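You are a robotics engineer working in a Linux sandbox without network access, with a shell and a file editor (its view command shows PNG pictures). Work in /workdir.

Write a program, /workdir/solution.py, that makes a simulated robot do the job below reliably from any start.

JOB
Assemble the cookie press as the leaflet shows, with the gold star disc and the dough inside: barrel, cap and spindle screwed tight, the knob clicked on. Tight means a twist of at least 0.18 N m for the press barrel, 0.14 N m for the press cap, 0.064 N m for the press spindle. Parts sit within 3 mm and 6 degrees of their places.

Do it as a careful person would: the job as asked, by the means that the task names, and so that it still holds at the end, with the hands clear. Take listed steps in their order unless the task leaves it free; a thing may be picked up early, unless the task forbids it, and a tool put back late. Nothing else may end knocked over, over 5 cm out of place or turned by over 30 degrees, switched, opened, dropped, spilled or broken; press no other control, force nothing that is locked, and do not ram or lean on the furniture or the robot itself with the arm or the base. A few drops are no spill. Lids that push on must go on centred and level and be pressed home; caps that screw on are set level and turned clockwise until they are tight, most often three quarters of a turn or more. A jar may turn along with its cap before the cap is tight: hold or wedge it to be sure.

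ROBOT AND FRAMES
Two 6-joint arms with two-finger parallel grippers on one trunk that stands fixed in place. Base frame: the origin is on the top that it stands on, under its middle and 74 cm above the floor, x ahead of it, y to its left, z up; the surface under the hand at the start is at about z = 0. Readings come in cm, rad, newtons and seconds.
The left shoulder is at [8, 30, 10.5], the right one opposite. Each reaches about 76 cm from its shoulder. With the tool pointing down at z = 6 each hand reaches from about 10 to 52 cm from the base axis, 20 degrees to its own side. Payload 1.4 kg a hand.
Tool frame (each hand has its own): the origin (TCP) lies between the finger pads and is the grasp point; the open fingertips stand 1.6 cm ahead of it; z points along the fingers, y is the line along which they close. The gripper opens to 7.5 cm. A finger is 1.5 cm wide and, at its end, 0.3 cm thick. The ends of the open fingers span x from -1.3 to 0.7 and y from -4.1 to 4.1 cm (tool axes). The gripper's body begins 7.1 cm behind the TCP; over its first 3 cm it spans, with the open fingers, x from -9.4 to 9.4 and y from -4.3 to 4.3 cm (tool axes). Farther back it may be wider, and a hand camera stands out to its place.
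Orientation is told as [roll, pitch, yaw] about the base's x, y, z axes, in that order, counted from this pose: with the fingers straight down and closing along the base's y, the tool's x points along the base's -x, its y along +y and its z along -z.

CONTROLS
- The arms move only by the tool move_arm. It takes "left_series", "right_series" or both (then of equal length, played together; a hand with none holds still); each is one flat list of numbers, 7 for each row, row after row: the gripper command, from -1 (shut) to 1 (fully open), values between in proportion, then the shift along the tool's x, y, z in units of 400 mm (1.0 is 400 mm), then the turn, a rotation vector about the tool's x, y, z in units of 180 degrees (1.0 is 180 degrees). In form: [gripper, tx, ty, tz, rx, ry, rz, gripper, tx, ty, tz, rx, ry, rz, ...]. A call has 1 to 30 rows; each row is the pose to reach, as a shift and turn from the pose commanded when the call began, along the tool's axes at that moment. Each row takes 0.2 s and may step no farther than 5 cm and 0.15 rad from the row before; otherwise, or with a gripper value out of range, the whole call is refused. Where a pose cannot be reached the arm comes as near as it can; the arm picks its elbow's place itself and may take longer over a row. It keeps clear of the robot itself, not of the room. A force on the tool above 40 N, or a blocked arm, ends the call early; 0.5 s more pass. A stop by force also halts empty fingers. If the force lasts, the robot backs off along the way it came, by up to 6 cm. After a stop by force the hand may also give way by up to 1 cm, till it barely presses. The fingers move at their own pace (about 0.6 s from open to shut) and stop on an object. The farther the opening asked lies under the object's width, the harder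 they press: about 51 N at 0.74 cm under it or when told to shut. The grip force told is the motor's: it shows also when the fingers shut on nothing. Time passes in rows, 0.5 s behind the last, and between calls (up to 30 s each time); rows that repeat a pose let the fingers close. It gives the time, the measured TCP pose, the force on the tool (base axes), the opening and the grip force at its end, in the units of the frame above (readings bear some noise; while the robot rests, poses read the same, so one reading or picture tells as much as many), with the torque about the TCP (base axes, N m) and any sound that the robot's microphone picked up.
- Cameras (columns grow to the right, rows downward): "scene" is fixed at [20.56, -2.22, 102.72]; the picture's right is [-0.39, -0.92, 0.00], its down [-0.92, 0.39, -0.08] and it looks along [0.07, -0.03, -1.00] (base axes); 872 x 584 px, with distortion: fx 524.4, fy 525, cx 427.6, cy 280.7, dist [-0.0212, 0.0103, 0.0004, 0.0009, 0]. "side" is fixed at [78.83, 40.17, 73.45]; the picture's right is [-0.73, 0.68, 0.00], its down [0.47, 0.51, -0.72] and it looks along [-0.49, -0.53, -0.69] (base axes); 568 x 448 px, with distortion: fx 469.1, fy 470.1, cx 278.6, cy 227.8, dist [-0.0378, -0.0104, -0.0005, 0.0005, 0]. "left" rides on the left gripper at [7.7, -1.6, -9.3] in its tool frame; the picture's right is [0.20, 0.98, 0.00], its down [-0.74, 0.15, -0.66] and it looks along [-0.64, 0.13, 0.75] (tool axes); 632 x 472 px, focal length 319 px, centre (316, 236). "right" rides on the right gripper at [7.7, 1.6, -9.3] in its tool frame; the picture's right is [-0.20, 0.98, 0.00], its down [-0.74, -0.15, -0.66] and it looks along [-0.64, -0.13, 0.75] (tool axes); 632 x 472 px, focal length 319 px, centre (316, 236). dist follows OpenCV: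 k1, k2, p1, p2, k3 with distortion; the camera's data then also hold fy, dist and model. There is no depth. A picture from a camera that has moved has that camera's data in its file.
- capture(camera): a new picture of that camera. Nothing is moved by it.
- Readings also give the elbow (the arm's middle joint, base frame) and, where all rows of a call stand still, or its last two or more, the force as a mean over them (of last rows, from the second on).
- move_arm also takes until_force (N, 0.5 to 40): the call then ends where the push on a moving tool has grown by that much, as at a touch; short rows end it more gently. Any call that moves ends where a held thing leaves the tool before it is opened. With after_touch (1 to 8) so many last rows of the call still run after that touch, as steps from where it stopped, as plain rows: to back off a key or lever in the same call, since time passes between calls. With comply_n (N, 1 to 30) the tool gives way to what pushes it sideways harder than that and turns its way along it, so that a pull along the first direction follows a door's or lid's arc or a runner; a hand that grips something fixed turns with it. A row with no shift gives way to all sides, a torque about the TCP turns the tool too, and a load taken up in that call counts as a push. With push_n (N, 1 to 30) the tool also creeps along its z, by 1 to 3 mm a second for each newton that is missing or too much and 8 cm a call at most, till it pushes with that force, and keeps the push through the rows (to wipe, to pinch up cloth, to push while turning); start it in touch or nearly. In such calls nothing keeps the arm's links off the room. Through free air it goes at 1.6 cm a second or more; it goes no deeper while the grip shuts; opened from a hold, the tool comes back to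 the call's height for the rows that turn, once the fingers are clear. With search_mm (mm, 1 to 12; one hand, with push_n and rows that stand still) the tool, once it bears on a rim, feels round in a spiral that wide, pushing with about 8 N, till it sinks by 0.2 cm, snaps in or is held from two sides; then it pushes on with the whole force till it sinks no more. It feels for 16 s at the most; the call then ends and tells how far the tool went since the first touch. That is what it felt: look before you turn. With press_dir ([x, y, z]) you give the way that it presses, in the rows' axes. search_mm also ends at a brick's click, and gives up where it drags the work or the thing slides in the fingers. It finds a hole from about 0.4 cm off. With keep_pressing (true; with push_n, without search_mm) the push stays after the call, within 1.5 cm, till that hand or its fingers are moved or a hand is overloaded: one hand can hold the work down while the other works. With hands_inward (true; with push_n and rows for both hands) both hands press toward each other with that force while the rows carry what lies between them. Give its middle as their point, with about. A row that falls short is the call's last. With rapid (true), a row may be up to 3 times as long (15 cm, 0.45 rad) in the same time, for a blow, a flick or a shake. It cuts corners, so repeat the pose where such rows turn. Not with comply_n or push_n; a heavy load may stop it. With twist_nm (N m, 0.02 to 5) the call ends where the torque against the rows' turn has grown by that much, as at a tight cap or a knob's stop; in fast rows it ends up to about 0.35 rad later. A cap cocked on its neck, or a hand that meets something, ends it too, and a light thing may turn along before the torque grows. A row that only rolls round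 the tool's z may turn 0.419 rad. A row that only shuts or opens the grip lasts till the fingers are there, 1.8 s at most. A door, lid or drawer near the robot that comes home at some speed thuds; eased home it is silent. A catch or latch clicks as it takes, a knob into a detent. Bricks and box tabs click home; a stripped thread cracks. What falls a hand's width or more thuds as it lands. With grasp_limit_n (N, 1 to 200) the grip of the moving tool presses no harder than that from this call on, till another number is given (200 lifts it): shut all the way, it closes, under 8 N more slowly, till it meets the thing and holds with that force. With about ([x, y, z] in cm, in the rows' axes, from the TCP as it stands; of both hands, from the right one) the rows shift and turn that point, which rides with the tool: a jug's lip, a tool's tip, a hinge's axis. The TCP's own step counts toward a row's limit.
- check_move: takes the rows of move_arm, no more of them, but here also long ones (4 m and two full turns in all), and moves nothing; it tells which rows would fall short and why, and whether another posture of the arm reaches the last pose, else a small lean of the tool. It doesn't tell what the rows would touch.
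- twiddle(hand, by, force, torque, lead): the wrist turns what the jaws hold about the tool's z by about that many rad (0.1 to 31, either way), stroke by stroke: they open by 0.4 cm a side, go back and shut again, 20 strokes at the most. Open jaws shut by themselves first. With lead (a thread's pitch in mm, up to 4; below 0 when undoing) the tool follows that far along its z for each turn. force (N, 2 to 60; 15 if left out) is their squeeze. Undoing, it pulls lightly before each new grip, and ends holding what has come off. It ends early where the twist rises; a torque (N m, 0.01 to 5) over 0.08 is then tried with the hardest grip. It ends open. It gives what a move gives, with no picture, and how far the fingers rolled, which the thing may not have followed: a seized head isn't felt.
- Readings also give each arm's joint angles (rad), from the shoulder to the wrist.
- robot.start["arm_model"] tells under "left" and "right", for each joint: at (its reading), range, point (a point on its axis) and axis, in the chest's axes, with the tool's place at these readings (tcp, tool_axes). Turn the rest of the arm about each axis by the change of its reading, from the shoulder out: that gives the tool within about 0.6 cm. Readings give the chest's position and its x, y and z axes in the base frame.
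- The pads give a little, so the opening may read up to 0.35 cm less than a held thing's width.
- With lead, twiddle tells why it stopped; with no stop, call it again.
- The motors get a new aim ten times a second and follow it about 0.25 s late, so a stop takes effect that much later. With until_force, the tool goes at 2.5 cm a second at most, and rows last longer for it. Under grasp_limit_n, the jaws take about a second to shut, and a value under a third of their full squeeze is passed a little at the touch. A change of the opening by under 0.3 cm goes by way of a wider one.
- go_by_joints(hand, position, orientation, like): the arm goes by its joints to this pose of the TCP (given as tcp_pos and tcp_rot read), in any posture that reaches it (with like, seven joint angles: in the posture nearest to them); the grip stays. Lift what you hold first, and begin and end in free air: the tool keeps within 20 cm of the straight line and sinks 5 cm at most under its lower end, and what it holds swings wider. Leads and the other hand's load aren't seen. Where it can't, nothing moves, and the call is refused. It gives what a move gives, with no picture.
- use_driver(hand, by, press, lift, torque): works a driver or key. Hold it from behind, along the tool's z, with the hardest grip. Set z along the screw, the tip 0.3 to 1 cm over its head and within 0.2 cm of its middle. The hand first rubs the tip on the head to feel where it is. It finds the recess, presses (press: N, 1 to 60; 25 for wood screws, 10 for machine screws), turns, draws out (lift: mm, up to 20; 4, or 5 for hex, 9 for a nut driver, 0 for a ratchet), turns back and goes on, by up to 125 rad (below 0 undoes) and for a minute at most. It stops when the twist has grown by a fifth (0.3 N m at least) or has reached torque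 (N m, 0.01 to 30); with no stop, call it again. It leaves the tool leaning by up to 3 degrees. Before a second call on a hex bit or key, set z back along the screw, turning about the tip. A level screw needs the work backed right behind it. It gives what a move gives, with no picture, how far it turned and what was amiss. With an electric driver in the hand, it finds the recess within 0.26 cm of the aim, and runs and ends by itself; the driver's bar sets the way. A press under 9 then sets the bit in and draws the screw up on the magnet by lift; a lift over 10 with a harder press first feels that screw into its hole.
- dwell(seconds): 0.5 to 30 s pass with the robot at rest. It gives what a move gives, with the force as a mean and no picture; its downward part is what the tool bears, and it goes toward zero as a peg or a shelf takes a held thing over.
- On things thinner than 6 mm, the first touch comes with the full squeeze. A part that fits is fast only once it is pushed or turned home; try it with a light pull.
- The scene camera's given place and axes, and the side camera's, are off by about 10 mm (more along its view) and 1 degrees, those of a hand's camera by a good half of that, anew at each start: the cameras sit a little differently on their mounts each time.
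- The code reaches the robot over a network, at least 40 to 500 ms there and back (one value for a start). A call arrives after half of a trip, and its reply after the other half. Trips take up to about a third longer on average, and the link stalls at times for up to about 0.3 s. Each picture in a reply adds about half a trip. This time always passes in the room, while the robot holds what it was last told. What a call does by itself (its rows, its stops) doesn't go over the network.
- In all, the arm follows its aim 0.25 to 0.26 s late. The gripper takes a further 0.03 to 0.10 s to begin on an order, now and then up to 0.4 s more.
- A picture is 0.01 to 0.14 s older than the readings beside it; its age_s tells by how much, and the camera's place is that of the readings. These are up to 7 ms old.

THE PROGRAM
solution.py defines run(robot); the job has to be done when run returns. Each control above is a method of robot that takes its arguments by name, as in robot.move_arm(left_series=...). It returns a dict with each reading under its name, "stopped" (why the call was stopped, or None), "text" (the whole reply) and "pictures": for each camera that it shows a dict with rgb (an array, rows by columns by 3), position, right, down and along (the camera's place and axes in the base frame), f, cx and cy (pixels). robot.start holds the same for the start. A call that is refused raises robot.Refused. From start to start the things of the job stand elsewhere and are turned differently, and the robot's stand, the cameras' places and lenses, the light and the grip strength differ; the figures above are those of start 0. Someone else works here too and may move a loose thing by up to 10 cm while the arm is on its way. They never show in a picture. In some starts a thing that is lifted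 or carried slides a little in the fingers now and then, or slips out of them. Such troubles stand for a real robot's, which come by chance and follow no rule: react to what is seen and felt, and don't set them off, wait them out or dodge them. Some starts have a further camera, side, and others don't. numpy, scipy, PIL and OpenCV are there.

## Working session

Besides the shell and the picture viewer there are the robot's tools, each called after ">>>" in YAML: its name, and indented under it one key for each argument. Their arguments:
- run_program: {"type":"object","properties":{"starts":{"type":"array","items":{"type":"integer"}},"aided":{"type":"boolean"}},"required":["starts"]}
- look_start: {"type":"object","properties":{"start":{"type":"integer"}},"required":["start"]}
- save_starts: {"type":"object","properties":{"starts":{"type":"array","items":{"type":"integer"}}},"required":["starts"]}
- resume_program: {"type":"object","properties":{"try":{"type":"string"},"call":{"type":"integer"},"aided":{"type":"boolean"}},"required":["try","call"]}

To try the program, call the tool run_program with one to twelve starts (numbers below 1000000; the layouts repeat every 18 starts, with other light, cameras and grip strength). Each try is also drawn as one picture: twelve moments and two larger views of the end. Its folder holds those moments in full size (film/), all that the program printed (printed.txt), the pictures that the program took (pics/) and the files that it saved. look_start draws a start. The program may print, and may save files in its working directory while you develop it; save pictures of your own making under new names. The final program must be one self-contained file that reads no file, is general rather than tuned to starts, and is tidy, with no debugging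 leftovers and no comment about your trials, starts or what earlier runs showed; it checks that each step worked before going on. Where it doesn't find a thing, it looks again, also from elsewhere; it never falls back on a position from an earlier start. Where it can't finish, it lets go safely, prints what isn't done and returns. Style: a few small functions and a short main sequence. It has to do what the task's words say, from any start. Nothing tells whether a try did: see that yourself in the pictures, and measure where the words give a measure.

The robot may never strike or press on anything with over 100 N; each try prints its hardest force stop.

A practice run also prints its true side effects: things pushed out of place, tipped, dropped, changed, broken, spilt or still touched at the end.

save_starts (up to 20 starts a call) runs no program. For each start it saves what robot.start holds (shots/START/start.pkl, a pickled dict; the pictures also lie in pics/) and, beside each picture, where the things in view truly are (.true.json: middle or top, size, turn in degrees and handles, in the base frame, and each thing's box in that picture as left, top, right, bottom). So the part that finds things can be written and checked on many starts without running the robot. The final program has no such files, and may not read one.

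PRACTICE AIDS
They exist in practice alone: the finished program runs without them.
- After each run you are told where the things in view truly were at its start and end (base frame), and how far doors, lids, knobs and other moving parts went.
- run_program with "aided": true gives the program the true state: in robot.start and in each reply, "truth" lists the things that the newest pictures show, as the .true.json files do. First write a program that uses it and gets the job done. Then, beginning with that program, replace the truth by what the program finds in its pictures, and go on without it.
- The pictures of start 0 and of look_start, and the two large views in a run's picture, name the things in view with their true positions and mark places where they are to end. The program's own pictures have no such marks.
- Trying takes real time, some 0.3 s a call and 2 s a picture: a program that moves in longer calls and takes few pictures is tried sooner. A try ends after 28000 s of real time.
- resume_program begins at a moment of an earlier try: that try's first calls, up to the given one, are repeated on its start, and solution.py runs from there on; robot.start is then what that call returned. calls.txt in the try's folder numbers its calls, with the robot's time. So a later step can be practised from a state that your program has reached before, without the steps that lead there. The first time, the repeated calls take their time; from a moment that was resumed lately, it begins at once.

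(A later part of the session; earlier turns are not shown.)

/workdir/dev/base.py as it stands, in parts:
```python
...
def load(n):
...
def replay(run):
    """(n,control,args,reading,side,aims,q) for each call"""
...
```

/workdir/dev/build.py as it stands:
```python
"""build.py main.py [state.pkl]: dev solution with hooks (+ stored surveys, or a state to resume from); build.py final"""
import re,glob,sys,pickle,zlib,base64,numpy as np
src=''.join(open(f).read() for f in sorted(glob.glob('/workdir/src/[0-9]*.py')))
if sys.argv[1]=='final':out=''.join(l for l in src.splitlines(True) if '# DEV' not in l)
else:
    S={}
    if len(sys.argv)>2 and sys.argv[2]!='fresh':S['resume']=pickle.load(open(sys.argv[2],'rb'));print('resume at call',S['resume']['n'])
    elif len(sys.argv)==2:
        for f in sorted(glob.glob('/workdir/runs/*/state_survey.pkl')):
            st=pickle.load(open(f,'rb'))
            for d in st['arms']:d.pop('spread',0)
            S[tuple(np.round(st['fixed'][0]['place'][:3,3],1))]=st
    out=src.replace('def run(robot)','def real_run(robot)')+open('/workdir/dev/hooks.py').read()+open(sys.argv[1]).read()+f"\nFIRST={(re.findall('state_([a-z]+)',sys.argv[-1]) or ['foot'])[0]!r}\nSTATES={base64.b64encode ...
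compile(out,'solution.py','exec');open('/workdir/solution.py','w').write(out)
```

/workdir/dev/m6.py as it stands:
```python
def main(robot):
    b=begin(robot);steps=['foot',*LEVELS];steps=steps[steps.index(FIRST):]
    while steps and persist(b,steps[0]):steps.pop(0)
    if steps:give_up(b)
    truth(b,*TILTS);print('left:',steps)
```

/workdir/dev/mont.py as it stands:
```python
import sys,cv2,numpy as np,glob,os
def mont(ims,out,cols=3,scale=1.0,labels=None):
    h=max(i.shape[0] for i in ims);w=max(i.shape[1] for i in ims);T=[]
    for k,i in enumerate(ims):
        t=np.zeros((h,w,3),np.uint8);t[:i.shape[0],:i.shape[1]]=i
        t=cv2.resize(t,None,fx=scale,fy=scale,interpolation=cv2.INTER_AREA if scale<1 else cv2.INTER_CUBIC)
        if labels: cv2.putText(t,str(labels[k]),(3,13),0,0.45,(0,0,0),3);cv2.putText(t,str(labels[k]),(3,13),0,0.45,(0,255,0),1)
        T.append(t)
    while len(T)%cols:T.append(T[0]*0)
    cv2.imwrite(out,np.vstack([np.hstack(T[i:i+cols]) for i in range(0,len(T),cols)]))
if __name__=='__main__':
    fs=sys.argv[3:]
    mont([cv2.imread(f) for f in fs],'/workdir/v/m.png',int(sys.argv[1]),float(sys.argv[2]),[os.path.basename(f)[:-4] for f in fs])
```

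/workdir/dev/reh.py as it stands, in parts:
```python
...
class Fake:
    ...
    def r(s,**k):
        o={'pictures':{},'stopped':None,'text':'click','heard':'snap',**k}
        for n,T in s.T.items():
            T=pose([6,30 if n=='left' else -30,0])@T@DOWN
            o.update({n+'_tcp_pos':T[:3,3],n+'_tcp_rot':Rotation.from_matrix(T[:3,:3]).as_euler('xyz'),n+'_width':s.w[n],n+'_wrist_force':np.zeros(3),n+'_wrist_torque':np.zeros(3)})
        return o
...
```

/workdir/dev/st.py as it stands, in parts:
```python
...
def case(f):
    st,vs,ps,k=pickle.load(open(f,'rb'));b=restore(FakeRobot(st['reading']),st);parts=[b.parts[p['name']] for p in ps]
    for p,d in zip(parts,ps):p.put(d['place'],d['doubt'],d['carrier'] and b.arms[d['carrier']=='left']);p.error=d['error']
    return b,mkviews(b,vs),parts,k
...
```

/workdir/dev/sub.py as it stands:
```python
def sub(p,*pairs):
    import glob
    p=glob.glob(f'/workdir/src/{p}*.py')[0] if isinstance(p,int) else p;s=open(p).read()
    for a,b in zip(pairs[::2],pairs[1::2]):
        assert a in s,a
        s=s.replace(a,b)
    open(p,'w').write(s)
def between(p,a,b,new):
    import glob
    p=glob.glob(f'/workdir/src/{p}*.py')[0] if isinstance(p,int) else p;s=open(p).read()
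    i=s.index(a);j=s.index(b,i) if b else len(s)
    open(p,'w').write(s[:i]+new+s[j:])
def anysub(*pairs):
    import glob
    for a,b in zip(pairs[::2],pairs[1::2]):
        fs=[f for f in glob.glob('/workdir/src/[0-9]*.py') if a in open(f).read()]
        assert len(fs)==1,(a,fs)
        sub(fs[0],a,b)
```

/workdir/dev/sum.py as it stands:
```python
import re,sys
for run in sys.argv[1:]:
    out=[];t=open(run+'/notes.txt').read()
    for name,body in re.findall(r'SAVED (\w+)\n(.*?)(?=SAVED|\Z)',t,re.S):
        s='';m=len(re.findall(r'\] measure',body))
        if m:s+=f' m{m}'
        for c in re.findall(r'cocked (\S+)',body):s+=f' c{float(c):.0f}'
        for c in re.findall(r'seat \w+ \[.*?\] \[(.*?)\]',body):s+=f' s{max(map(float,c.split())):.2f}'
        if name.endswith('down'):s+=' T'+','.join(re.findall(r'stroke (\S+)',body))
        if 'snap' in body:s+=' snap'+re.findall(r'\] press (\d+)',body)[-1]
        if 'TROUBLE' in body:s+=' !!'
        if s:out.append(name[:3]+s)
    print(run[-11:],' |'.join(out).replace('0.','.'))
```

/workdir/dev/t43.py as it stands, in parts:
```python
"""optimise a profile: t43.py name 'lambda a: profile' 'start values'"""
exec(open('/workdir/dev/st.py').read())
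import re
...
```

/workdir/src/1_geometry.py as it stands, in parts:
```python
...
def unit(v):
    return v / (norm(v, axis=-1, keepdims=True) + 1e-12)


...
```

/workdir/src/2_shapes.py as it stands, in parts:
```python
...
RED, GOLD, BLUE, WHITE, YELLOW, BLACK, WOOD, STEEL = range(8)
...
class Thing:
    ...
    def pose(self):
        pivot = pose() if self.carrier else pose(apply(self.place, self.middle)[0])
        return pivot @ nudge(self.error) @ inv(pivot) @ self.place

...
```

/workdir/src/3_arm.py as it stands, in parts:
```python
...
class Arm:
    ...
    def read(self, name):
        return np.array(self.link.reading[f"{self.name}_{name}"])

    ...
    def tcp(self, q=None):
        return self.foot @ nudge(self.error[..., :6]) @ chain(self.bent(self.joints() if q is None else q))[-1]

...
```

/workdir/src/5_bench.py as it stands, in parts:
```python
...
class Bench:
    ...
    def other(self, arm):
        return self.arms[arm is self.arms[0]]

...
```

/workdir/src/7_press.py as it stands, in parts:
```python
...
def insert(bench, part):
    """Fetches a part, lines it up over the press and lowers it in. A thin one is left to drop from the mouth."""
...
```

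```bash
cd /workdir; cat > /tmp/e.py <<'E'
import sys;sys.path.insert(0,'/workdir/dev')
from sub import *
anysub('[(0, 0, WHITE), (2.1, 0), (2.1, 1.2), (.79, 1.2), (.79, 3.1), (0, 3.1)]','[(0, 0, WHITE), (1.93, 0, WHITE), (2.08, .19), (2.08, 1.2), (.78, 1.2), (.78, 3.06), (0, 3.06)]',
'[(.4, 0, BLACK), (.7, 0), (1.86, 1.12), (1.86, 2.17), (1.62, 2.5), (.93, 2.76), (0, 2.84),','[(.4, 0, BLACK), (.86, 0), (1.88, 1.21, BLACK), (1.88, 2.18), (1.62, 2.5), (.93, 2.72), (0, 2.82),')
E
python3 /tmp/e.py
export OMP_NUM_THREADS=1 OPENBLAS_NUM_THREADS=1; python3 dev/t43.py spindle 'lambda a:[(0, 0, STEEL), (a[0], .05), (a[1], .2), (a[2], .45), (a[3], .9), (a[3], a[4]), (a[5], a[4]), (a[5], a[6]), (a[7], a[6]), (a[8], a[9]), (0, a[9])]' '[.2,.36,.44,.47,5.6,1.18,7.4,.35,.35,8.5]' > /tmp/a.txt & python3 dev/t43.py barrel 'lambda a:[(a[0], 0, STEEL), (a[1], 0), (a[1], a[2], RED), (a[1], a[3], STEEL), (a[1], a[4]), (a[0], a[4])]' '[2.18,2.47,7.87,8.85,11]' > /tmp/b.txt; wait; cat /tmp/a.txt /tmp/b.txt
```

```text
0.05 [0.2, 0.36, 0.44, 0.47, 5.6, 1.18, 7.4, 0.35, 0.35, 8.5] 0.533 [0.586, 0.623, 0.136, 0.065, 0.431]
0.04 [0.35, 0.46, 0.44, 0.47, 5.6, 1.18, 7.4, 0.4, 0.35, 8.45] 0.589 [0.614, 0.668, 0.094, 0.051, 0.384]
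0.025 [0.35, 0.46, 0.44, 0.47, 5.6, 1.18, 7.4, 0.4, 0.35, 8.45] 0.589 [0.613, 0.668, 0.095, 0.051, 0.392]
0.025 [0.35, 0.46, 0.465, 0.47, 5.625, 1.155, 7.425, 0.4, 0.375, 8.45] 0.599 [0.628, 0.669, 0.095, 0.041, 0.309]
0.015 [0.325, 0.435, 0.465, 0.47, 5.625, 1.155, 7.425, 0.4, 0.375, 8.45] 0.607 [0.634, 0.68, 0.097, 0.039, 0.292]
[0.31, 0.435, 0.465, 0.47, 5.64, 1.155, 7.425, 0.4, 0.375, 8.45] (np.float64(0.609367692220732), array([0.64, 0.68, 0.1 , 0.04, 0.29]))
0.05 [2.18, 2.47, 7.87, 8.85, 11.0] 0.618 [0.67, 0.686, 0.118, 0.034, 0.656]
0.04 [2.23, 2.47, 7.87, 8.85, 11.0] 0.622 [0.678, 0.685, 0.116, 0.033, 0.655]
0.025 [2.23, 2.51, 7.83, 8.81, 10.96] 0.65 [0.674, 0.739, 0.104, 0.045, 0.508]
0.025 [2.255, 2.485, 7.805, 8.785, 10.935] 0.681 [0.7, 0.767, 0.099, 0.037, 0.489]
0.015 [2.255, 2.485, 7.805, 8.785, 10.935] 0.681 [0.701, 0.765, 0.1, 0.037, 0.493]
[2.255, 2.485, 7.79, 8.77, 10.935] (np.float64(0.6863357020927032), array([0.7 , 0.77, 0.09, 0.04, 0.45]))
```

```bash
cd /workdir; export OMP_NUM_THREADS=1 OPENBLAS_NUM_THREADS=1; python3 dev/t43.py dough 'lambda a:[(0, 0, YELLOW), (a[0], 0), (a[1], a[2]), (a[1], a[3]), (a[4], 8), (0, 8)]' '[1.62,1.85,.3,7.7,1.62]' > /tmp/a.txt & python3 dev/t43.py seal 'lambda a:[(a[0], 0, BLUE), (a[1], 0,BLUE), (a[2],.1),(a[2],.3),(a[3], a[4],BLUE), (a[0], a[4])]' '[1.92,2.43,2.44,2.43,.43]' > /tmp/b.txt; wait; cat /tmp/a.txt /tmp/b.txt; grep -h "seat dough" runs/04*/notes.txt | cut -d']' -f2- | tr '\n' ';'
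```

```text
0.05 [1.62, 1.85, 0.3, 7.7, 1.62] 0.436 [0.732, 0.704, 0.078, 0.076, 23.482]
0.04 [1.57, 1.85, 0.3, 7.7, 1.62] 0.44 [0.734, 0.702, 0.08, 0.057, 23.481]
0.025 [1.57, 1.85, 0.3, 7.7, 1.62] 0.44 [0.734, 0.702, 0.08, 0.057, 23.48]
0.025 [1.57, 1.85, 0.325, 7.7, 1.62] 0.441 [0.734, 0.702, 0.079, 0.052, 23.495]
0.015 [1.57, 1.85, 0.325, 7.7, 1.62] 0.441 [0.734, 0.702, 0.079, 0.052, 23.495]
[1.555, 1.835, 0.325, 7.7, 1.605] (np.float64(0.4556890989459717), array([ 0.73,  0.72,  0.07,  0.04, 23.46]))
0.05 [1.92, 2.43, 2.44, 2.43, 0.43] 0.544 [0.574, 0.595, 0.067, 0.054, 0.331]
0.04 [1.97, 2.43, 2.44, 2.43, 0.38] 0.59 [0.61, 0.643, 0.06, 0.045, 0.339]
0.025 [1.93, 2.43, 2.44, 2.43, 0.38] 0.604 [0.651, 0.639, 0.068, 0.053, 0.316]
0.025 [1.955, 2.455, 2.44, 2.43, 0.38] 0.62 [0.674, 0.64, 0.057, 0.05, 0.377]
0.015 [1.955, 2.455, 2.44, 2.43, 0.38] 0.621 [0.674, 0.641, 0.057, 0.051, 0.374]
[1.955, 2.455, 2.44, 2.43, 0.38] (np.float64(0.6206473382547504), array([0.67, 0.64, 0.06, 0.05, 0.37]))
 seat dough [0.09 1.57 0.05] [0.  0.  0.5]; seat dough [0.25 1.64 0.05] [ 0.   -0.24  0.62]; seat dough [0.05 1.71 0.02] [0.   0.   0.58]; seat dough [0.02 1.7  0.01] [0.   0.   0.58]; seat dough [0.22 1.57 0.04] [0.   0.   0.62]; seat dough [0.13 1.56 0.04] [0.61 0.   0.46]; seat dough [0.12 1.47 0.02] [0.   0.   0.66]; seat dough [0.05 1.56 0.02] [ 0.   -0.25  0.33]; seat dough [0.04 1.63 0.02] [0.44 0.   0.57]; seat dough [0.04 1.57 0.02] [0.   0.   0.46]; seat dough [0.04 1.47 0.01] [0.   0.   0.38]; seat dough [0.07 1.56 0.02] [0.   0.   0.48]; seat dough [0.23 1.63 0.01] [0.09 0.   0.74]; seat dough [0.09 1.54 0.02] [0.  0.  0.5]; seat dough [0.22 1.66 0.04] [0.   0.   0.68]; seat dough [0.06 1.55 0.02] [0.   0.   0.62]; seat dough [0.1  1.59 0.01] [0.57 0.   0.5 ]; seat dough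 [0.04 1.45 0.01] [0.   0.   0.59]; seat dough [0.21 1.56 0.04] [0.   0.   0.53]; seat dough [0.03 1.56 0.  ] [0.   0.   0.49]; seat dough [0.05 1.54 0.02] [0.   0.   0.55]; seat dough [0.03 1.55 0.01] [0.   0.   0.56]; seat dough [0.16 1.59 0.03] [0.   0.   0.61]; seat dough [0.03 1.54 0.02] [0.   0.   0.27]; seat dough [0.35 1.59 0.03] [0.   0.   0.69]; seat dough [0.05 1.39 0.03] [0.   0.   0.23]; seat dough [0.04 1.59 0.01] [0.   0.   0.55]; seat dough [0.16 1.51 0.03] [0.49 0.   0.62]; seat dough [0.15 1.77 0.03] [0.08 0.   0.65]; seat dough [0.06 1.51 0.01] [0.   0.   0.41];
```

```bash
cd /workdir; cat > /tmp/e.py <<'E'
import sys;sys.path.insert(0,'/workdir/dev')
from sub import *
between(2,'    "seal": [(1.92','    "piston"','''    "seal": [(1.95, 0, BLUE), (2.44, 0), (2.44, .39), (1.95, .39)],
    "barrel": [(2.24, 0, STEEL), (2.48, 0), (2.48, 7.82, RED), (2.48, 8.8, STEEL), (2.48, 10.96), (2.24, 10.96)],
    "dough": [(0, 0, YELLOW), (1.58, 0, YELLOW), (1.84, .31), (1.84, 7.69), (1.58, 8, YELLOW), (0, 8)],
''')
between(2,'    "cap": [(2.55','    "knob"','''    "cap": [(2.55, 0, RED), (2.95, 0), (2.95, 1.8), (1.2, 1.8), (1.2, 3, STEEL), (.56, 3), (.52, 1.4, RED),
            (2.55, 1.4)],
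    "spindle": [(0, 0, STEEL), (.31, .05), (.44, .2), (.47, .45), (.47, 5.64), (1.16, 5.64), (1.16, 7.43), (.4, 7.43),
                (.37, 8.46), (0, 8.46)],
''')
E
python3 /tmp/e.py
export OMP_NUM_THREADS=1 OPENBLAS_NUM_THREADS=1; P=disc,seal,barrel,dough,piston,cap,spindle,knob; (python3 dev/t41.py $P '04[2-3]*' 2 "$(cat /tmp/v3.py)" > /tmp/a.txt &  python3 dev/t41.py $P '04[2-3]*' 2 "WD=[.35,.0075]" > /tmp/b.txt;  wait); cat /tmp/a.txt /tmp/b.txt
```

```text
disc 23 bad 0 xy [0.06 0.12 0.14] mean [0.065, -0.019, 0.308, 0.556] t 31
seal 21 bad 2 xy [0.05 0.11 0.15] mean [0.062, -0.032, 0.089, 0.725] t 27
barrel 23 bad 2 xy [0.1  0.16 0.4 ] mean [0.128, 0.012, -0.442, 0.826] t 41
dough 29 bad 2 xy [0.09 0.13 0.15] mean [0.084, 0.049, 0.104, 0.886] t 53
piston 29 bad 2 xy [0.08 0.14 0.35] mean [0.104, 0.003, 0.073, 0.705] t 47
cap 25 bad 1 xy [0.06 0.13 0.17] mean [0.076, 0.058, 0.138, 0.83] t 37
spindle 23 bad 2 xy [0.09 0.18 0.32] mean [0.114, 0.012, 0.362, 0.842] t 41
knob 27 bad 0 xy [0.08 0.15 0.17] mean [0.09, 0.047, -0.152, 0.768] t 61
ALL 200 bad 11 [0.077, 0.14, 0.251]
disc 23 bad 0 xy [0.05 0.11 0.14] mean [0.06, -0.019, 0.366, 0.558] t 29
seal 21 bad 2 xy [0.05 0.11 0.15] mean [0.06, -0.034, 0.095, 0.723] t 30
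barrel 23 bad 2 xy [0.1  0.16 0.3 ] mean [0.117, 0.014, -0.361, 0.823] t 42
dough 29 bad 1 xy [0.09 0.13 0.15] mean [0.088, 0.026, 0.104, 0.894] t 53
piston 29 bad 3 xy [0.09 0.18 0.26] mean [0.099, 0.048, 0.06, 0.716] t 50
cap 25 bad 1 xy [0.06 0.13 0.17] mean [0.076, 0.056, 0.14, 0.829] t 38
spindle 23 bad 2 xy [0.07 0.17 0.24] mean [0.093, -0.006, 0.086, 0.836] t 43
knob 27 bad 0 xy [0.08 0.15 0.17] mean [0.087, 0.049, 0.044, 0.757] t 58
ALL 200 bad 11 [0.075, 0.142, 0.208]
```

```bash
cd /workdir; export OMP_NUM_THREADS=1 OPENBLAS_NUM_THREADS=1; ( (python3 dev/t41.py piston '043_start51' 1 "$(cat /tmp/v3.py);SH=SA=0"; python3 dev/t41.py piston,spindle,barrel '041*' 1 "$(cat /tmp/v3.py);SH=.4")  > /tmp/a.txt &  (python3 dev/t41.py piston '043_start51' 1 "WD=[.35,.0075];SH=SA=0";python3 dev/t41.py piston,spindle,barrel '041*' 1 "WD=[.35,.0075];SH=.4") > /tmp/b.txt;  wait); cat /tmp/a.txt /tmp/b.txt
```

```text
piston 9 bad 0 xy [0.04 0.06 0.06] mean [0.043, 0.032, 0.216, 0.708] t 14
ALL 9 bad 0 [0.044, 0.056, 0.059]
piston 23 bad 3 xy [0.1  0.4  0.48] mean [0.136, -0.024, 0.168, 0.787] t 35
spindle 22 bad 3 xy [0.08 0.27 0.34] mean [0.103, -0.011, 0.133, 0.904] t 37
barrel 23 bad 1 xy [0.08 0.11 0.15] mean [0.08, -0.021, -0.27, 0.796] t 30
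ALL 68 bad 7 [0.081, 0.212, 0.444]
piston 9 bad 0 xy [0.04 0.06 0.06] mean [0.043, 0.034, 0.198, 0.707] t 12
ALL 9 bad 0 [0.043, 0.059, 0.06]
piston 23 bad 1 xy [0.08 0.11 0.29] mean [0.094, -0.012, 0.071, 0.799] t 34
spindle 22 bad 2 xy [0.11 0.18 0.27] mean [0.104, 0.031, 0.162, 0.891] t 39
barrel 23 bad 2 xy [0.09 0.17 0.23] mean [0.112, -0.065, -0.274, 0.784] t 31
ALL 68 bad 5 [0.091, 0.181, 0.289]
```

```bash
cd /workdir; export OMP_NUM_THREADS=1; python3 dev/reh.py 13 2>&1 | tail -4; python3 dev/build.py dev/m6.py fresh
```

```text
L 13 35s |foot l15/0.9 s.68 [29.  4.] |disc l-0/1.0 s.37 w33 |seal l-0/1.1 s.37 |barr r25/0.6 s.48 l10/-16.8 r20/0.0 l80/3.3 |doug r85/3.4 s.58 r65/3.5 s.43 |pist r25/1.7 s.42 |cap r-30/3.6 s.11 l20/-12.5 r20/0.0 l80/3.1 |spin r80/2.5 s.62 l40/-7.0 l30/0.0 r70/2.7 |knob r35/1.6 s.34
```

>>> run_program:
  starts: [69,85,54,56,58,60,61,63]
  aided: true

```text
start 69: the program ran to its end; ended at 1913 s after 1072 calls; force stops 0; side effects: none; picture: runs/044_start69/film.png
truly, at the start (base frame, cm): press foot ring middle [21.0, -17.0, 1.7], turned 45.0 degrees; star disc middle [30.5, 13.2, 2.8], turned -90.0 degrees; sealing ring middle [38.5, 11.7, 2.8], turned -90.0 degrees; dough roll middle [48.5, 12.8, 5.2], turned 100.0 degrees; press piston middle [28.2, -5.7, 2.8], turned 41.0 degrees; press barrel middle [46.3, 22.7, 6.7], turned 7.0 degrees; press cap middle [45.7, -32.9, 2.7], turned 106.0 degrees; press spindle middle [43.4, -10.2, 2.1], turned -44.0 degrees; press knob middle [37.6, -2.7, 2.6], turned -51.0 degrees; slit disc middle [30.5, 21.2, 2.8], turned -90.0 degrees; cookie press board middle [43.0, -1.8, 2.1], turned -90.0 degrees; leaflet middle [71.0, -2.8, 13.3], turned -90.0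 degrees
truly, at the end (base frame, cm): press foot ring middle [17.2, 2.1, 1.7], turned 131.0 degrees; press barrel middle [17.2, 2.1, 7.5], turned -65.0 degrees; press cap middle [17.2, 2.1, 13.3], turned 157.0 degrees; press spindle middle [17.2, 2.1, 17.3], turned -167.0 degrees; press knob middle [17.2, 2.1, 21.9], turned -25.0 degrees; slit disc middle [30.5, 21.2, 2.8], turned -90.0 degrees
left: []
took 2625 cpu 219 MB 469

start 85: the program ran to its end; ended at 2257 s after 1120 calls; force stops 0; side effects: none; picture: runs/044_start85/film.png
truly, at the start (base frame, cm): press foot ring middle [41.1, 2.6, 2.9], turned -97.0 degrees; star disc middle [25.5, 13.2, 2.8], turned -90.0 degrees; sealing ring middle [33.5, 11.7, 2.8], turned -90.0 degrees; dough roll middle [16.3, 0.1, 1.8], turned -89.0 degrees; press piston middle [41.6, -10.8, 2.8], turned 178.0 degrees; press barrel middle [33.5, -7.1, 6.7], turned -137.0 degrees; press cap middle [15.8, -20.9, 1.5], turned -88.0 degrees; press spindle middle [34.5, -18.4, 2.1], turned 100.0 degrees; press knob middle [28.0, -37.5, 2.6], turned 180.0 degrees; slit disc middle [25.5, 21.2, 2.8], turned -90.0 degrees; cookie press board middle [38.0, -1.8, 2.1], turned -90.0 degrees; leaflet middle [65.6, -3.7, 13.3], turned -89.0 degrees
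truly, at the end (base frame, cm): press foot ring middle [31.8, 5.1, 2.9], turned 15.0 degrees; press barrel middle [31.8, 5.1, 8.7], turned -172.0 degrees; press cap middle [31.8, 5.1, 14.5], turned -22.0 degrees; press spindle middle [31.8, 5.1, 18.5], turned 176.0 degrees; press knob middle [31.8, 5.1, 23.1], turned -74.0 degrees; slit disc middle [25.6, 21.2, 2.8], turned -90.0 degrees; cookie press board middle [38.1, -1.8, 2.1], turned -90.0 degrees
At the barrel: the hand does not get to the foot.
At the dough: the right arm was stopped: stopped in row 9 (right hand): the held thing left the tool; the commanded pose is now the measured one.
left: []
took 3196 cpu 234 MB 486

start 54: the program ran to its end; ended at 2117 s after 1052 calls; force stops 0; side effects: none; picture: runs/044_start54/film.png
truly, at the start (base frame, cm): press foot ring middle [22.1, -13.2, 1.7], turned -160.0 degrees; star disc middle [30.5, 13.2, 2.8], turned -90.0 degrees; sealing ring middle [38.5, 11.7, 2.8], turned -90.0 degrees; dough roll middle [36.0, -18.3, 5.2], turned 89.0 degrees; press piston middle [47.1, -3.3, 2.8], turned -122.0 degrees; press barrel middle [46.6, 6.0, 6.7], turned -138.0 degrees; press cap middle [47.3, -13.4, 2.7], turned -4.0 degrees; press spindle middle [46.3, -25.1, 2.1], turned -44.0 degrees; press knob middle [32.6, -3.3, 2.6], turned 131.0 degrees; slit disc middle [30.5, 21.2, 2.8], turned -90.0 degrees; cookie press board middle [43.0, -1.8, 2.1], turned -90.0 degrees; leaflet middle [71.0, -4.3, 13.3], turned -91.0 degrees
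truly, at the end (base frame, cm): press foot ring middle [16.7, -3.6, 1.7], turned -178.0 degrees; press barrel middle [16.7, -3.6, 7.5], turned 132.0 degrees; press cap middle [16.7, -3.6, 13.3], turned 66.0 degrees; press spindle middle [16.7, -3.6, 17.3], turned -165.0 degrees; press knob middle [16.7, -3.6, 21.9], turned 123.0 degrees; slit disc middle [30.5, 21.2, 2.8], turned -90.0 degrees; cookie press board middle [43.0, -1.8, 2.1], turned -90.0 degrees
At the piston: I don't see the piston at the press.
left: []
took 2911 cpu 223 MB 470

start 56: the program ran to its end; ended at 1892 s after 1059 calls; force stops 0; side effects: none; picture: runs/044_start56/film.png
truly, at the start (base frame, cm): press foot ring middle [28.2, -10.0, 2.9], turned 148.0 degrees; star disc middle [30.5, 13.2, 2.8], turned -90.0 degrees; sealing ring middle [38.5, 11.7, 2.8], turned -90.0 degrees; dough roll middle [45.8, 0.0, 5.2], turned 69.0 degrees; press piston middle [38.3, -13.8, 2.8], turned 152.0 degrees; press barrel middle [45.0, 22.2, 6.7], turned 160.0 degrees; press cap middle [23.8, -35.4, 1.5], turned 35.0 degrees; press spindle middle [31.3, -24.6, 2.1], turned -20.0 degrees; press knob middle [20.8, -0.7, 1.4], turned 105.0 degrees; slit disc middle [30.5, 21.2, 2.8], turned -90.0 degrees; cookie press board middle [43.0, -1.8, 2.1], turned -90.0 degrees; leaflet middle [71.0, -2.8, 13.3], turned -90.0 degrees
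truly, at the end (base frame, cm): press foot ring middle [32.3, -4.3, 2.9], turned 120.0 degrees; press barrel middle [32.3, -4.3, 8.7], turned 96.0 degrees; press cap middle [32.3, -4.3, 14.5], turned 25.0 degrees; press spindle middle [32.3, -4.3, 18.5], turned 153.0 degrees; press knob middle [32.3, -4.3, 23.1], turned 72.0 degrees; slit disc middle [30.5, 21.2, 2.8], turned -90.0 degrees
left: []
took 2773 cpu 214 MB 488

start 58: the program ran to its end; ended at 1922 s after 1046 calls; force stops 0; side effects: none; picture: runs/044_start58/film.png
truly, at the start (base frame, cm): press foot ring middle [21.2, -11.4, 1.7], turned 34.0 degrees; star disc middle [30.5, 13.2, 2.8], turned -90.0 degrees; sealing ring middle [38.5, 11.7, 2.8], turned -90.0 degrees; dough roll middle [23.9, 4.4, 4.0], turned -156.0 degrees; press piston middle [32.7, -32.7, 2.8], turned 55.0 degrees; press barrel middle [46.3, 19.4, 6.7], turned -158.0 degrees; press cap middle [49.4, -10.5, 2.7], turned -22.0 degrees; press spindle middle [36.9, -5.1, 2.1], turned -13.0 degrees; press knob middle [43.5, -36.5, 2.6], turned 83.0 degrees; slit disc middle [30.5, 21.2, 2.8], turned -90.0 degrees; cookie press board middle [43.0, -1.8, 2.1], turned -90.0 degrees; leaflet middle [70.9, -10.1, 13.3], turned -88.0 degrees
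truly, at the end (base frame, cm): press foot ring middle [21.3, -10.6, 1.7], turned -13.0 degrees; press barrel middle [21.3, -10.6, 7.5], turned 72.0 degrees; press cap middle [21.3, -10.6, 13.3], turned 2.0 degrees; press spindle middle [21.3, -10.6, 17.3], turned -16.0 degrees; press knob middle [21.3, -10.6, 21.9], turned -125.0 degrees; slit disc middle [30.5, 21.2, 2.8], turned -90.0 degrees; cookie press board middle [43.0, -1.8, 2.1], turned -90.0 degrees
truly, parts that move: pedal bin lid turns from 0 (shut) to 94 (open) degrees: -0 at the start, -0 to -0 on the way, -0 at the end
left: []
took 2663 cpu 219 MB 490

start 60: the program ran to its end; ended at 1980 s after 1022 calls; force stops 0; side effects: none; picture: runs/044_start60/film.png
truly, at the start (base frame, cm): press foot ring middle [21.9, -1.2, 1.7], turned 22.0 degrees; star disc middle [30.5, 13.2, 2.8], turned -90.0 degrees; sealing ring middle [38.5, 11.7, 2.8], turned -90.0 degrees; dough roll middle [43.1, -35.7, 5.2], turned -40.0 degrees; press piston middle [42.1, -13.6, 2.8], turned -138.0 degrees; press barrel middle [44.8, 2.8, 6.7], turned -98.0 degrees; press cap middle [27.2, -37.1, 2.3], turned -126.0 degrees; press spindle middle [44.0, 10.1, 2.1], turned -40.0 degrees; press knob middle [25.2, -13.0, 1.5], turned 9.0 degrees; slit disc middle [30.5, 21.2, 2.8], turned -90.0 degrees; cookie press board middle [43.0, -1.8, 2.1], turned -90.0 degrees; leaflet middle [71.0, -2.8, 13.3], turned -90.0 degrees
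truly, at the end (base frame, cm): press foot ring middle [21.1, 1.0, 1.7], turned 122.0 degrees; press barrel middle [21.1, 1.0, 7.5], turned -161.0 degrees; press cap middle [21.1, 1.0, 13.3], turned 123.0 degrees; press spindle middle [21.1, 1.0, 17.3], turned 55.0 degrees; press knob middle [21.1, 1.0, 21.9], turned 88.0 degrees; slit disc middle [30.5, 21.2, 2.8], turned -90.0 degrees; cookie press board middle [43.0, -1.8, 2.1], turned -90.0 degrees
left: []
took 2670 cpu 222 MB 469

start 61: the program ran to its end; ended at 1914 s after 1018 calls; force stops 0; side effects: none; picture: runs/044_start61/film.png
truly, at the start (base frame, cm): press foot ring middle [28.1, -8.2, 2.9], turned 84.0 degrees; star disc middle [30.5, 13.2, 2.8], turned -90.0 degrees; sealing ring middle [38.5, 11.7, 2.8], turned -90.0 degrees; dough roll middle [44.8, 6.8, 5.2], turned -23.0 degrees; press piston middle [34.0, 2.8, 2.8], turned -43.0 degrees; press barrel middle [45.9, 21.6, 6.7], turned 2.0 degrees; press cap middle [23.7, -30.8, 1.5], turned -123.0 degrees; press spindle middle [49.2, -19.2, 2.1], turned 164.0 degrees; press knob middle [42.0, -3.4, 2.6], turned -160.0 degrees; slit disc middle [30.5, 21.2, 2.8], turned -90.0 degrees; cookie press board middle [43.0, -1.8, 2.1], turned -90.0 degrees; leaflet middle [71.3, -4.9, 13.3], turned -91.0 degrees
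truly, at the end (base frame, cm): press foot ring middle [20.6, -5.0, 1.7], turned 48.0 degrees; press barrel middle [20.6, -5.0, 7.5], turned -103.0 degrees; press cap middle [20.6, -5.0, 13.3], turned -69.0 degrees; press spindle middle [20.6, -5.0, 17.3], turned -161.0 degrees; press knob middle [20.6, -5.0, 21.9], turned 165.0 degrees; slit disc middle [30.5, 21.2, 2.8], turned -90.0 degrees
left: []
took 2687 cpu 210 MB 490

start 63: the program ran to its end; ended at 2082 s after 1065 calls; force stops 0; side effects: none; picture: runs/044_start63/film.png
truly, at the start (base frame, cm): press foot ring middle [33.5, -33.6, 2.9], turned -163.0 degrees; star disc middle [29.8, 13.7, 2.8], turned -90.0 degrees; sealing ring middle [37.8, 12.2, 2.8], turned -90.0 degrees; dough roll middle [44.4, 11.8, 5.2], turned -102.0 degrees; press piston middle [27.5, -12.3, 2.8], turned -126.0 degrees; press barrel middle [48.3, -2.9, 6.7], turned -46.0 degrees; press cap middle [45.2, -18.7, 2.7], turned -106.0 degrees; press spindle middle [22.9, -31.1, 4.3], turned 134.0 degrees; press knob middle [36.3, -14.2, 2.6], turned -22.0 degrees; slit disc middle [29.8, 21.7, 2.8], turned -90.0 degrees; cookie press board middle [42.2, -1.3, 2.1], turned -90.0 degrees; leaflet middle [70.1, -4.5, 13.3], turned -90.0 degrees
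truly, at the end (base frame, cm): press foot ring middle [21.9, 2.1, 1.7], turned 173.0 degrees; press barrel middle [21.9, 2.1, 7.5], turned -25.0 degrees; press cap middle [21.9, 2.1, 13.3], turned -91.0 degrees; press spindle middle [21.9, 2.1, 17.3], turned 125.0 degrees; press knob middle [21.9, 2.1, 21.9], turned 47.0 degrees; slit disc middle [29.8, 21.7, 2.8], turned -90.0 degrees
At the foot: the foot is not where I saw it.
left: []
took 2765 cpu 243 MB 488
```

```bash
cd /workdir; python3 dev/sum.py runs/044_*; grep -v "^  " runs/044_start85/notes.txt | grep -B14 -A3 "TROUBLE barrel" | cut -c1-200; grep -v "^  " runs/044_start54/notes.txt | grep -B12 -A12 "TROUBLE" | cut -c1-200
```

```text
044_start54 dis m3 s1.53 |sea m3 s.98 |bar m5 s1.12 |bar s1.09 |bar T.03 |dou m4 s.69 |pis m2 !! |pis s1.46 |cap m4 s1.25 |cap s1.30 |cap T.00 |spi m3 s1.13 |spi s1.10 |spi T-.08 |kno m3 s1.48 snap7
044_start56 dis m3 s1.39 |sea m3 s1.22 |bar m4 s1.34 |bar s1.34 |bar T-.02 |dou m5 s.52 |pis m4 s.78 |cap m4 s1.33 |cap s1.33 |cap T-.04 |spi m3 s1.20 |spi s1.21 |spi T-.02 |kno m4 s1.42 snap7
044_start58 dis m3 s1.43 |sea m3 s1.09 |bar m4 s1.27 |bar s1.25 |bar T-.01 |dou m3 s.47 |pis m4 s.53 |cap m4 s1.27 |cap s1.25 |cap T-.03 |spi m3 s1.12 |spi s1.08 |spi T-.03 |kno m4 s1.48 snap7
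044_start60 dis m3 s1.66 |sea m3 s1.18 |bar m3 s1.28 |bar s1.19 |bar T.05 |dou m4 s.54 |pis m4 s1.10 |cap m3 s1.18 |cap s1.20 |cap T-.04 |spi m4 s.92 |spi s1.05 |spi T-.05 |kno m4 s1.50 snap7
044_start61 dis m3 s1.68 |sea m2 s1.03 |bar m4 s1.13 |bar s1.14 |bar T.01 |dou m3 s.63 |pis m4 s.72 |cap m4 s1.27 |cap s1.32 |cap T.01 |spi m3 s1.06 |spi s.99 |spi T-.07 |kno m3 s1.43 snap7
044_start63 foo !! |dis m3 s1.54 |sea m3 s.90 |bar m5 s1.06 |bar s1.23 |bar T.05 |dou m4 s.71 |pis m4 s.86 |cap m4 s1.31 |cap s1.35 |cap T-.01 |spi m3 s.88 |spi s1.03 |spi T-.08 |kno m5 s1.27 snap7
044_start69 dis m3 s1.74 |sea m2 s1.02 |bar m4 s1.33 |bar s1.14 |bar T-.05 |dou m3 s.45 |pis m3 s.58 |cap m3 s1.30 |cap s1.35 |cap T-.07 |spi m7 s1.02 |spi s1.10 |spi T-.08 |kno m4 s1.44 snap7
044_start85 dis m4 s1.65 |sea m2 s1.16 |bar m4 s1.26 |bar s.99 |bar T !! |bar T.01 |dou !! |dou m3 s.40 |pis m3 s.70 |cap m4 s1.30 |cap s1.31 |cap T-.03 |spi m3 s1.03 |spi s1.07 |spi T-.03 |kno m5 s1.41 snap7
[333 1103s] TRUE foot [29.8, 4.3, 2.9] t0 y39; seal [29.8, 4.2, 3.0] t0 y-47; barrel [29.8, 4.3, 8.7] t0 y-112;
[344 1121s] fits [0.59 1.01]
[344 1121s] refit 1.01 foot [ 0.01 -0.18 -0.  ] ax [0. 0. 0.]
[344 1121s] seat barrel [0.05 1.97 0.01] [0.98 0.99 0.78]
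[345 1123s] TRUE foot [29.8, 4.3, 2.9] t0 y39; barrel [29.8, 4.3, 8.7] t0 y-112;
[346 1123s] SAVED barrel_down
[346 1126s] close_on foot left 0 lean 10.00 h 9.70 [30.23  4.    7.8 ]
[350 1133s] fits [0.61 1.1 ]
[350 1133s] refit 1.10 foot [-0.04  0.07 -0.05] ax [-0. -0. -0.]
[356 1149s]  width 4.86 miss [ 0.03 -0.01 -0.01] bias [ 1.06 -3.79 -0.1  -1.29 -0.43 -0.01]
[357 1155s] close_on foot right 3.10 lean 80.00 h 2.40 [31.71  6.2   8.67]
[361 1181s] fits [0.24 0.71 0.53 1.21 0.62 1.45]
[361 1181s] refit 1.45 foot [ 1.07  1.32 -0.56] ax [-0.14 -0.13  0.05]
[366 1234s]  width 7.52 miss [-0.8   0.17 -1.02] bias [ -6.98  12.     8.7  -12.   -12.    -2.02]
[372 1261s] TROUBLE barrel the hand does not get to the foot
[382 1274s] SAVED barrel1
[383 1275s] SAVED barrel_down
[383 1277s] close_on foot right 0 lean 20.00 h 9.70 [31.33  5.47  7.68]
[464 1451s] fits [0.65 0.82 0.65 0.82 0.65 0.82]
[464 1451s] refit 0.82 piston [-0.03 -0.01 -0.11] ax [ 0.02  0.   -0.  ]
[469 1469s] fits [0.62 0.79 0.6  0.71 0.62 0.77 0.6  0.78 0.59 0.77]
[469 1469s] refit 0.79 piston [ 0.03  0.01 -0.03] ax [-0.02 -0.01  0.01] foot [-0.09  0.06  0.02] ax [-0. -0. -0.]
[469 1469s] measure [ 0.12 14.33  0.04]
[470 1473s] TRUE foot [18.1, -2.7, 1.7] t0 y-151; piston [18.2, -2.6, 15.8] t2 y-93;
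[474 1483s] fits [0.64 0.69 0.58 0.55 0.64 0.69 0.63 0.69 0.62 0.69]
[474 1483s] refit 0.69 piston [-0.02 -0.    0.01] ax [ 0.01  0.   -0.  ] foot [ 0.04 -0.01  0.02] ax [-0. -0. -0.]
[474 1483s] measure [ 0.04 13.43  0.01]
[475 1487s] TRUE foot [18.1, -2.7, 1.7] t0 y-151; piston [18.0, -2.7, 14.9] t1 y-93;
[480 1501s] fits [ 0.47  0.07  0.44 -0.    0.53  0.16  0.52  0.17  0.51  0.16]
[480 1501s] refit 0.16 piston [ 0.06 -0.03  0.04] ax [-0.03  0.01  0.01] foot [-0.   -0.02  0.01] ax [-0. -0. -0.]
[480 1501s] TROUBLE piston I don't see the piston at the press
[492 1526s] SAVED piston1
[503 1546s] fits [0.59 0.81]
[503 1546s] refit 0.81 foot [ 0.05 -0.06 -0.  ] ax [ 0. -0. -0.]
[503 1547s] seat piston [0.01 9.66 0.03] [0.64 0.44 1.46]
[504 1548s] TRUE foot [18.1, -2.7, 1.7] t0 y-151; piston [18.0, -2.8, 11.1] t0 y-93;
[512 1557s] SAVED cap0
[512 1559s] plan cap goal 0 of 13 1.81
[512 1559s] close_on cap right 1.81 lean 15.00 h 2.50 [ 46.35 -13.78   2.75]
[516 1565s] fits [0.56 1.2 ]
[516 1565s] refit 1.20 cap [-0.   -0.05  0.01] ax [-0.  0. -0.]
[522 1587s]  width 2.2 miss [-0.    0.07 -0.15] bias [ 0.39  3.45  1.05 -0.94 -1.47  0.23]
[525 1593s] fits [0.29 0.89 0.48 0.96 0.48 0.96 0.47 0.96 0.46 0.96]
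```

```bash
cd /workdir; ls runs/044_start85/pics | grep -E "^3(4[5-9]|[5-7])" | grep png | tr '\n' ' '; python3 dev/mont.py 3 1 runs/044_start54/fit_0480_piston.jpg runs/044_start85/fit_0361_foot.jpg $(ls runs/044_start85/pics/3{45,50,61}*.png); cat > /tmp/t.py <<'E'
exec(open('/workdir/dev/st.py').read())
for n,c,k,r,side,rows,q in replay('044_start85'):
    if 354<=n<=373:print(n,c,side,len(rows),'q',q,'err',(rows[-1]-q)*1000,r[side+'_tcp_pos'],r[side+'_tcp_rot'],r[side+'_width'],r[side+'_wrist_force'])
E
python3 /tmp/t.py; python3 - <<'E'
import re,glob,numpy as np,collections
D=collections.defaultdict(list)
for f in glob.glob('/workdir/runs/04[2-4]*/notes.txt'):
    if 'start51' in f:continue
    for m,n in re.findall(r'\] refit (\S+) (\w+) .*? foot ',open(f).read()):D[n].append(float(m))
for n in D:print(n,len(D[n]),np.sort(D[n])[:12])
E
```

```text
348_left.png 355_scene.png 360_left.png 366_scene.png 371_right.png 372_left.png 377_scene.png 378_scene.png 354 move_arm left 15 q [-0.79  0.29 -0.37  0.01  0.16  1.3 ] err [ 1.35 -4.86  4.39 -4.49  0.36  0.95] [29.7, 3.86, 13.25] [-0.023, -0.169, 0.517] 6.74 [-2.1, 0.1, -0.8]
355 move_arm left 15 q [-0.79  0.29 -0.37  0.01  0.16  1.3 ] err [ 1.36 -3.4   0.09 -0.77 -1.36  1.38] [29.71, 3.91, 13.13] [-0.023, -0.171, 0.518] 6.74 [-0.1, -0.1, 0.7]
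356 move_arm left 1 q [-0.79  0.29 -0.36  0.01  0.16  1.3 ] err [ 2.57 -2.86 -1.41  0.32 -1.31  2.18] [29.67, 3.89, 13.11] [-0.023, -0.171, 0.516] 4.86 [-0.6, 2.5, 0.1]
357 move_arm left 9 q [-0.48  0.28 -0.3  -0.04 -0.2   1.02] err [  4.87   6.07  -1.29  -0.63 -23.21  -7.2 ] [32.52, 8.13, 13.36] [-0.162, 0.14, 0.517] 4.85 [-1.1, -0.1, -0.9]
358 move_arm right 1 q [-0.01 -0.83  0.01 -0.03  0.02 -0.  ] err [  9.35  11.92 -20.55  11.65 -17.75   1.08] [20.97, -29.84, 27.76] [0.019, -0.857, -0.011] 7.52 [-0.2, 0.3, -0.3]
359 move_arm right 19 q [ 1.01 -0.13  0.64 -1.53 -0.11 -0.13] err [  8.84  11.92  10.08 -11.1  -13.87 -12.22] [27.83, 2.16, 8.23] [0.105, -1.023, 0.757] 7.52 [0.4, 0.9, 1.8]
360 dwell right 1 q [ 1.01 -0.13  0.63 -1.53 -0.11 -0.13] err [  8.75  11.2   11.42 -13.71 -14.05 -11.75] [27.82, 2.16, 8.21] [0.105, -1.021, 0.757] 7.52 [-0.3, -0.1, 1.0]
362 move_arm right 5 q [ 1.01  0.04  0.78 -2.04 -0.13 -0.1 ] err [  9.08  12.28   3.96  -9.67 -11.41   5.77] [29.2, 3.97, 6.02] [0.136, -1.216, 0.731] 7.52 [-3.9, -6.4, 10.2]
363 move_arm right 18 q [ 1.02  0.12  0.69 -1.99 -0.11 -0.08] err [ -7.71  65.7    6.11 -98.71 -14.78  -6.77] [30.03, 5.87, 5.49] [0.085, -1.185, 0.803] 7.52 [-8.0, -11.7, 23.0]
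364 move_arm right 16 q [ 1.01  0.12  0.69 -1.99 -0.11 -0.08] err [  -8.72   78.36   10.83 -109.36  -28.64   -6.93] [30.13, 5.77, 5.41] [0.099, -1.183, 0.786] 7.52 [-9.9, -11.9, 28.7]
365 move_arm right 16 q [ 1.01  0.12  0.69 -1.99 -0.11 -0.09] err [  -8.29   79.82   11.4  -105.18  -30.56   -1.59] [30.15, 5.73, 5.45] [0.117, -1.185, 0.766] 7.52 [-9.9, -12.7, 29.9]
366 move_arm right 16 q [ 1.01  0.11  0.69 -2.   -0.1  -0.09] err [ -5.38  81.58   7.91 -93.92 -34.09   3.16] [30.21, 5.69, 5.56] [0.133, -1.192, 0.75] 7.52 [-10.1, -14.9, 27.1]
367 move_arm left 1 q [-0.48  0.28 -0.3  -0.04 -0.21  1.01] err [  3.06   4.12  -0.05  -1.45 -19.93  -3.65] [32.54, 8.14, 13.35] [-0.163, 0.143, 0.515] 4.85 [-1.5, 1.0, -2.2]
368 move_arm right 11 q [ 0.55 -0.46  0.35 -0.69  0.03  0.2 ] err [ -0.35  -2.46 -12.54   6.35   4.51   0.13] [31.34, -14.8, 17.01] [-0.173, -0.78, 0.839] 7.52 [-1.4, -0.7, -3.6]
369 move_arm right 11 q [ 0.01 -0.8   0.02 -0.06 -0.01  0.  ] err [-12.65  -6.46 -18.16  21.33   1.01  -2.91] [21.93, -30.13, 27.38] [-0.014, -0.838, 0.007] 7.52 [1.4, -0.7, -2.4]
370 move_arm left 9 q [-0.79  0.27 -0.36  0.01  0.18  1.3 ] err [-4.73 24.41 -3.55  4.49  2.66  8.47] [29.93, 4.48, 13.55] [-0.028, -0.199, 0.52] 4.83 [-1.3, 3.6, 0.8]
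371 move_arm left 1 q [-0.79  0.28 -0.36  0.01  0.19  1.3 ] err [-2.96 17.69  0.14  1.5   0.98  6.6 ] [29.93, 4.43, 13.42] [-0.022, -0.199, 0.519] 5.92 [-1.0, 2.0, -0.2]
372 move_arm left 6 q [-0.81  0.27 -0.51  0.14  0.19  1.32] err [-3.93 -9.69 -5.57  4.93 -0.29 -0.72] [29.34, 4.04, 17.52] [-0.056, -0.206, 0.532] 5.92 [3.8, -3.1, 2.6]
373 dwell left 1 q [-0.81  0.27 -0.51  0.14  0.19  1.32] err [ -3.7  -11.61  -3.38   2.64  -0.81  -1.33] [29.34, 4.04, 17.51] [-0.054, -0.206, 0.532] 5.92 [1.6, -1.7, 0.4]
disc 69 [0.44 0.45 0.45 0.45 0.46 0.46 0.47 0.47 0.47 0.48 0.48 0.48]
seal 62 [0.47 0.52 0.53 0.56 0.57 0.58 0.59 0.59 0.6  0.61 0.62 0.62]
barrel 87 [0.53 0.55 0.6  0.61 0.62 0.63 0.63 0.63 0.66 0.66 0.67 0.67]
dough 83 [0.61 0.64 0.65 0.68 0.72 0.73 0.75 0.75 0.77 0.77 0.77 0.78]
piston 79 [0.16 0.27 0.32 0.35 0.39 0.41 0.43 0.43 0.45 0.45 0.47 0.47]
cap 80 [0.37 0.38 0.4  0.45 0.54 0.55 0.56 0.6  0.62 0.62 0.65 0.68]
spindle 80 [0.61 0.63 0.67 0.7  0.71 0.71 0.72 0.72 0.73 0.73 0.74 0.74]
knob 87 [0.31 0.37 0.39 0.4  0.42 0.53 0.55 0.56 0.56 0.56 0.57 0.57]ls: cannot access 'runs/044_start85/pics/345*.png': No such file or directory
ls: cannot access 'runs/044_start85/pics/350*.png': No such file or directory
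ls: cannot access 'runs/044_start85/pics/361*.png': No such file or directory
```

View /workdir/v/m.png

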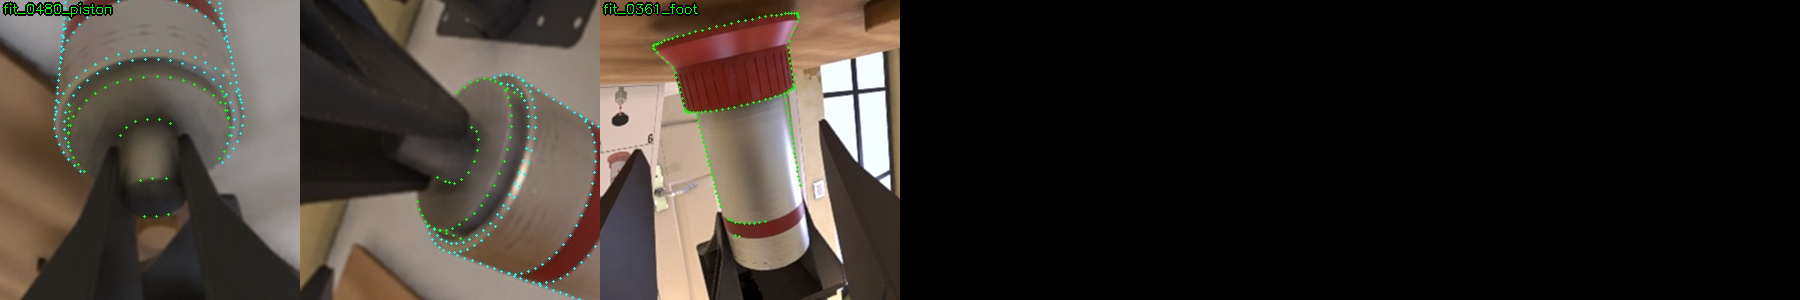

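```bash
cd /workdir; cat > /tmp/t.py <<'E'
exec(open('/workdir/dev/st.py').read())
import re
R=[]
for f in sorted(glob.glob('/workdir/runs/04[0-4]*/notes.txt')):
    t=open(f).read()
    for m in re.finditer(r'close_on foot (\w+) \S+ lean ([78]\d)\.00 h 2.40.*?\n.*?\n\[(\d+) \d+s\] refit \S+ foot \[(.*?)\] ax \[(.*?)\]\n.*?miss \[(.*?)\]',t):
        b,views,parts,k=case(f[:-9]+f'case_{int(m[3]):04d}_foot.pkl');p=parts[0];o=b.other(views[0].camera)
        ax=unit(np.cross(Z,p.pose()[:3,2]));d=np.array(m[5].split(),float);new=p.pose()[:3,2]+d
        R.append([int(f.split('start')[1][:2]),p.height,np.arccos(p.pose()[2,2]),norm(new[:2])-norm(p.pose()[:2,2]),norm(np.array(m[4].split(),float)),abs(o.tcp()[:3,1]@ax),norm(np.array(m[6].split(),float))])
R=np.array(R);print(len(R));print(R[np.argsort(R[:,3])][:14]);print(R[np.argsort(-R[:,6])][:5]);print(np.percentile(R[:,3],[10,50,90]))
E
python3 /tmp/t.py; cat > dev/t44.py <<'E'
"""calls with large forces"""
exec(open('/workdir/dev/st.py').read())
import re
for run in sorted(glob.glob('/workdir/runs/'+sys.argv[1])):
    t=open(run+'/notes.txt').read();S=[(int(a),b) for a,b in re.findall(r'\[(\d+) \d+s\] SAVED (\w+)',t)];o=[]
    for n,c,k,r in pickle.load(open(run+'/log.pkl','rb')):
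        for s in 'left','right':
            F=np.array(r[s+'_wrist_force']);st=([b for a,b in S if a<=n] or ['survey'])[-1]
            if norm(F)>float(sys.argv[2]):o.append(f"{n}{s[0]}:{st}:{norm(F):.0f}N w{r[s+'_width']:.1f}")
    if o:print(run[-11:],len(o),*o[:8])
E
python3 dev/t44.py '04[2-4]*' 19
```

```text
106
[[85.   12.96  0.37 -0.18  1.79  0.91  1.31]
 [32.   12.96  0.38 -0.05  0.7   0.67  0.11]
 [50.   12.96  0.38 -0.04  0.88  0.67  0.08]
 [49.   12.96  0.37 -0.04  0.53  0.96  0.08]
 [38.   12.96  0.38 -0.04  0.4   0.49  0.12]
 [65.   12.96  0.39 -0.03  0.37  1.    0.07]
 [67.   12.96  0.38 -0.03  0.36  0.49  0.05]
 [29.   14.85  0.39 -0.03  0.41  1.    0.07]
 [49.   14.85  0.38 -0.03  0.48  0.43  0.06]
 [85.   14.85  0.38 -0.03  0.5   0.4   0.07]
 [71.   12.96  0.38 -0.03  0.57  0.8   0.11]
 [59.   12.96  0.38 -0.03  0.67  0.13  0.07]
 [71.   14.85  0.38 -0.03  0.55  0.15  0.04]
 [38.   14.85  0.38 -0.03  0.55  0.15  0.02]]
[[85.   12.96  0.37 -0.18  1.79  0.91  1.31]
 [63.   12.96  0.38 -0.01  0.08  0.29  0.29]
 [54.   12.96  0.38 -0.02  0.3   0.93  0.22]
 [65.   14.85  0.38 -0.    0.14  0.69  0.2 ]
 [62.   21.56  0.26 -0.01  0.2   0.93  0.2 ]]
[-0.03 -0.01 -0.  ]
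044_start85 5 363r:barrel_down:27N w7.5 364r:barrel_down:33N w7.5 365r:barrel_down:34N w7.5 366r:barrel_down:33N w7.5 367r:barrel_down:34N w7.5
```

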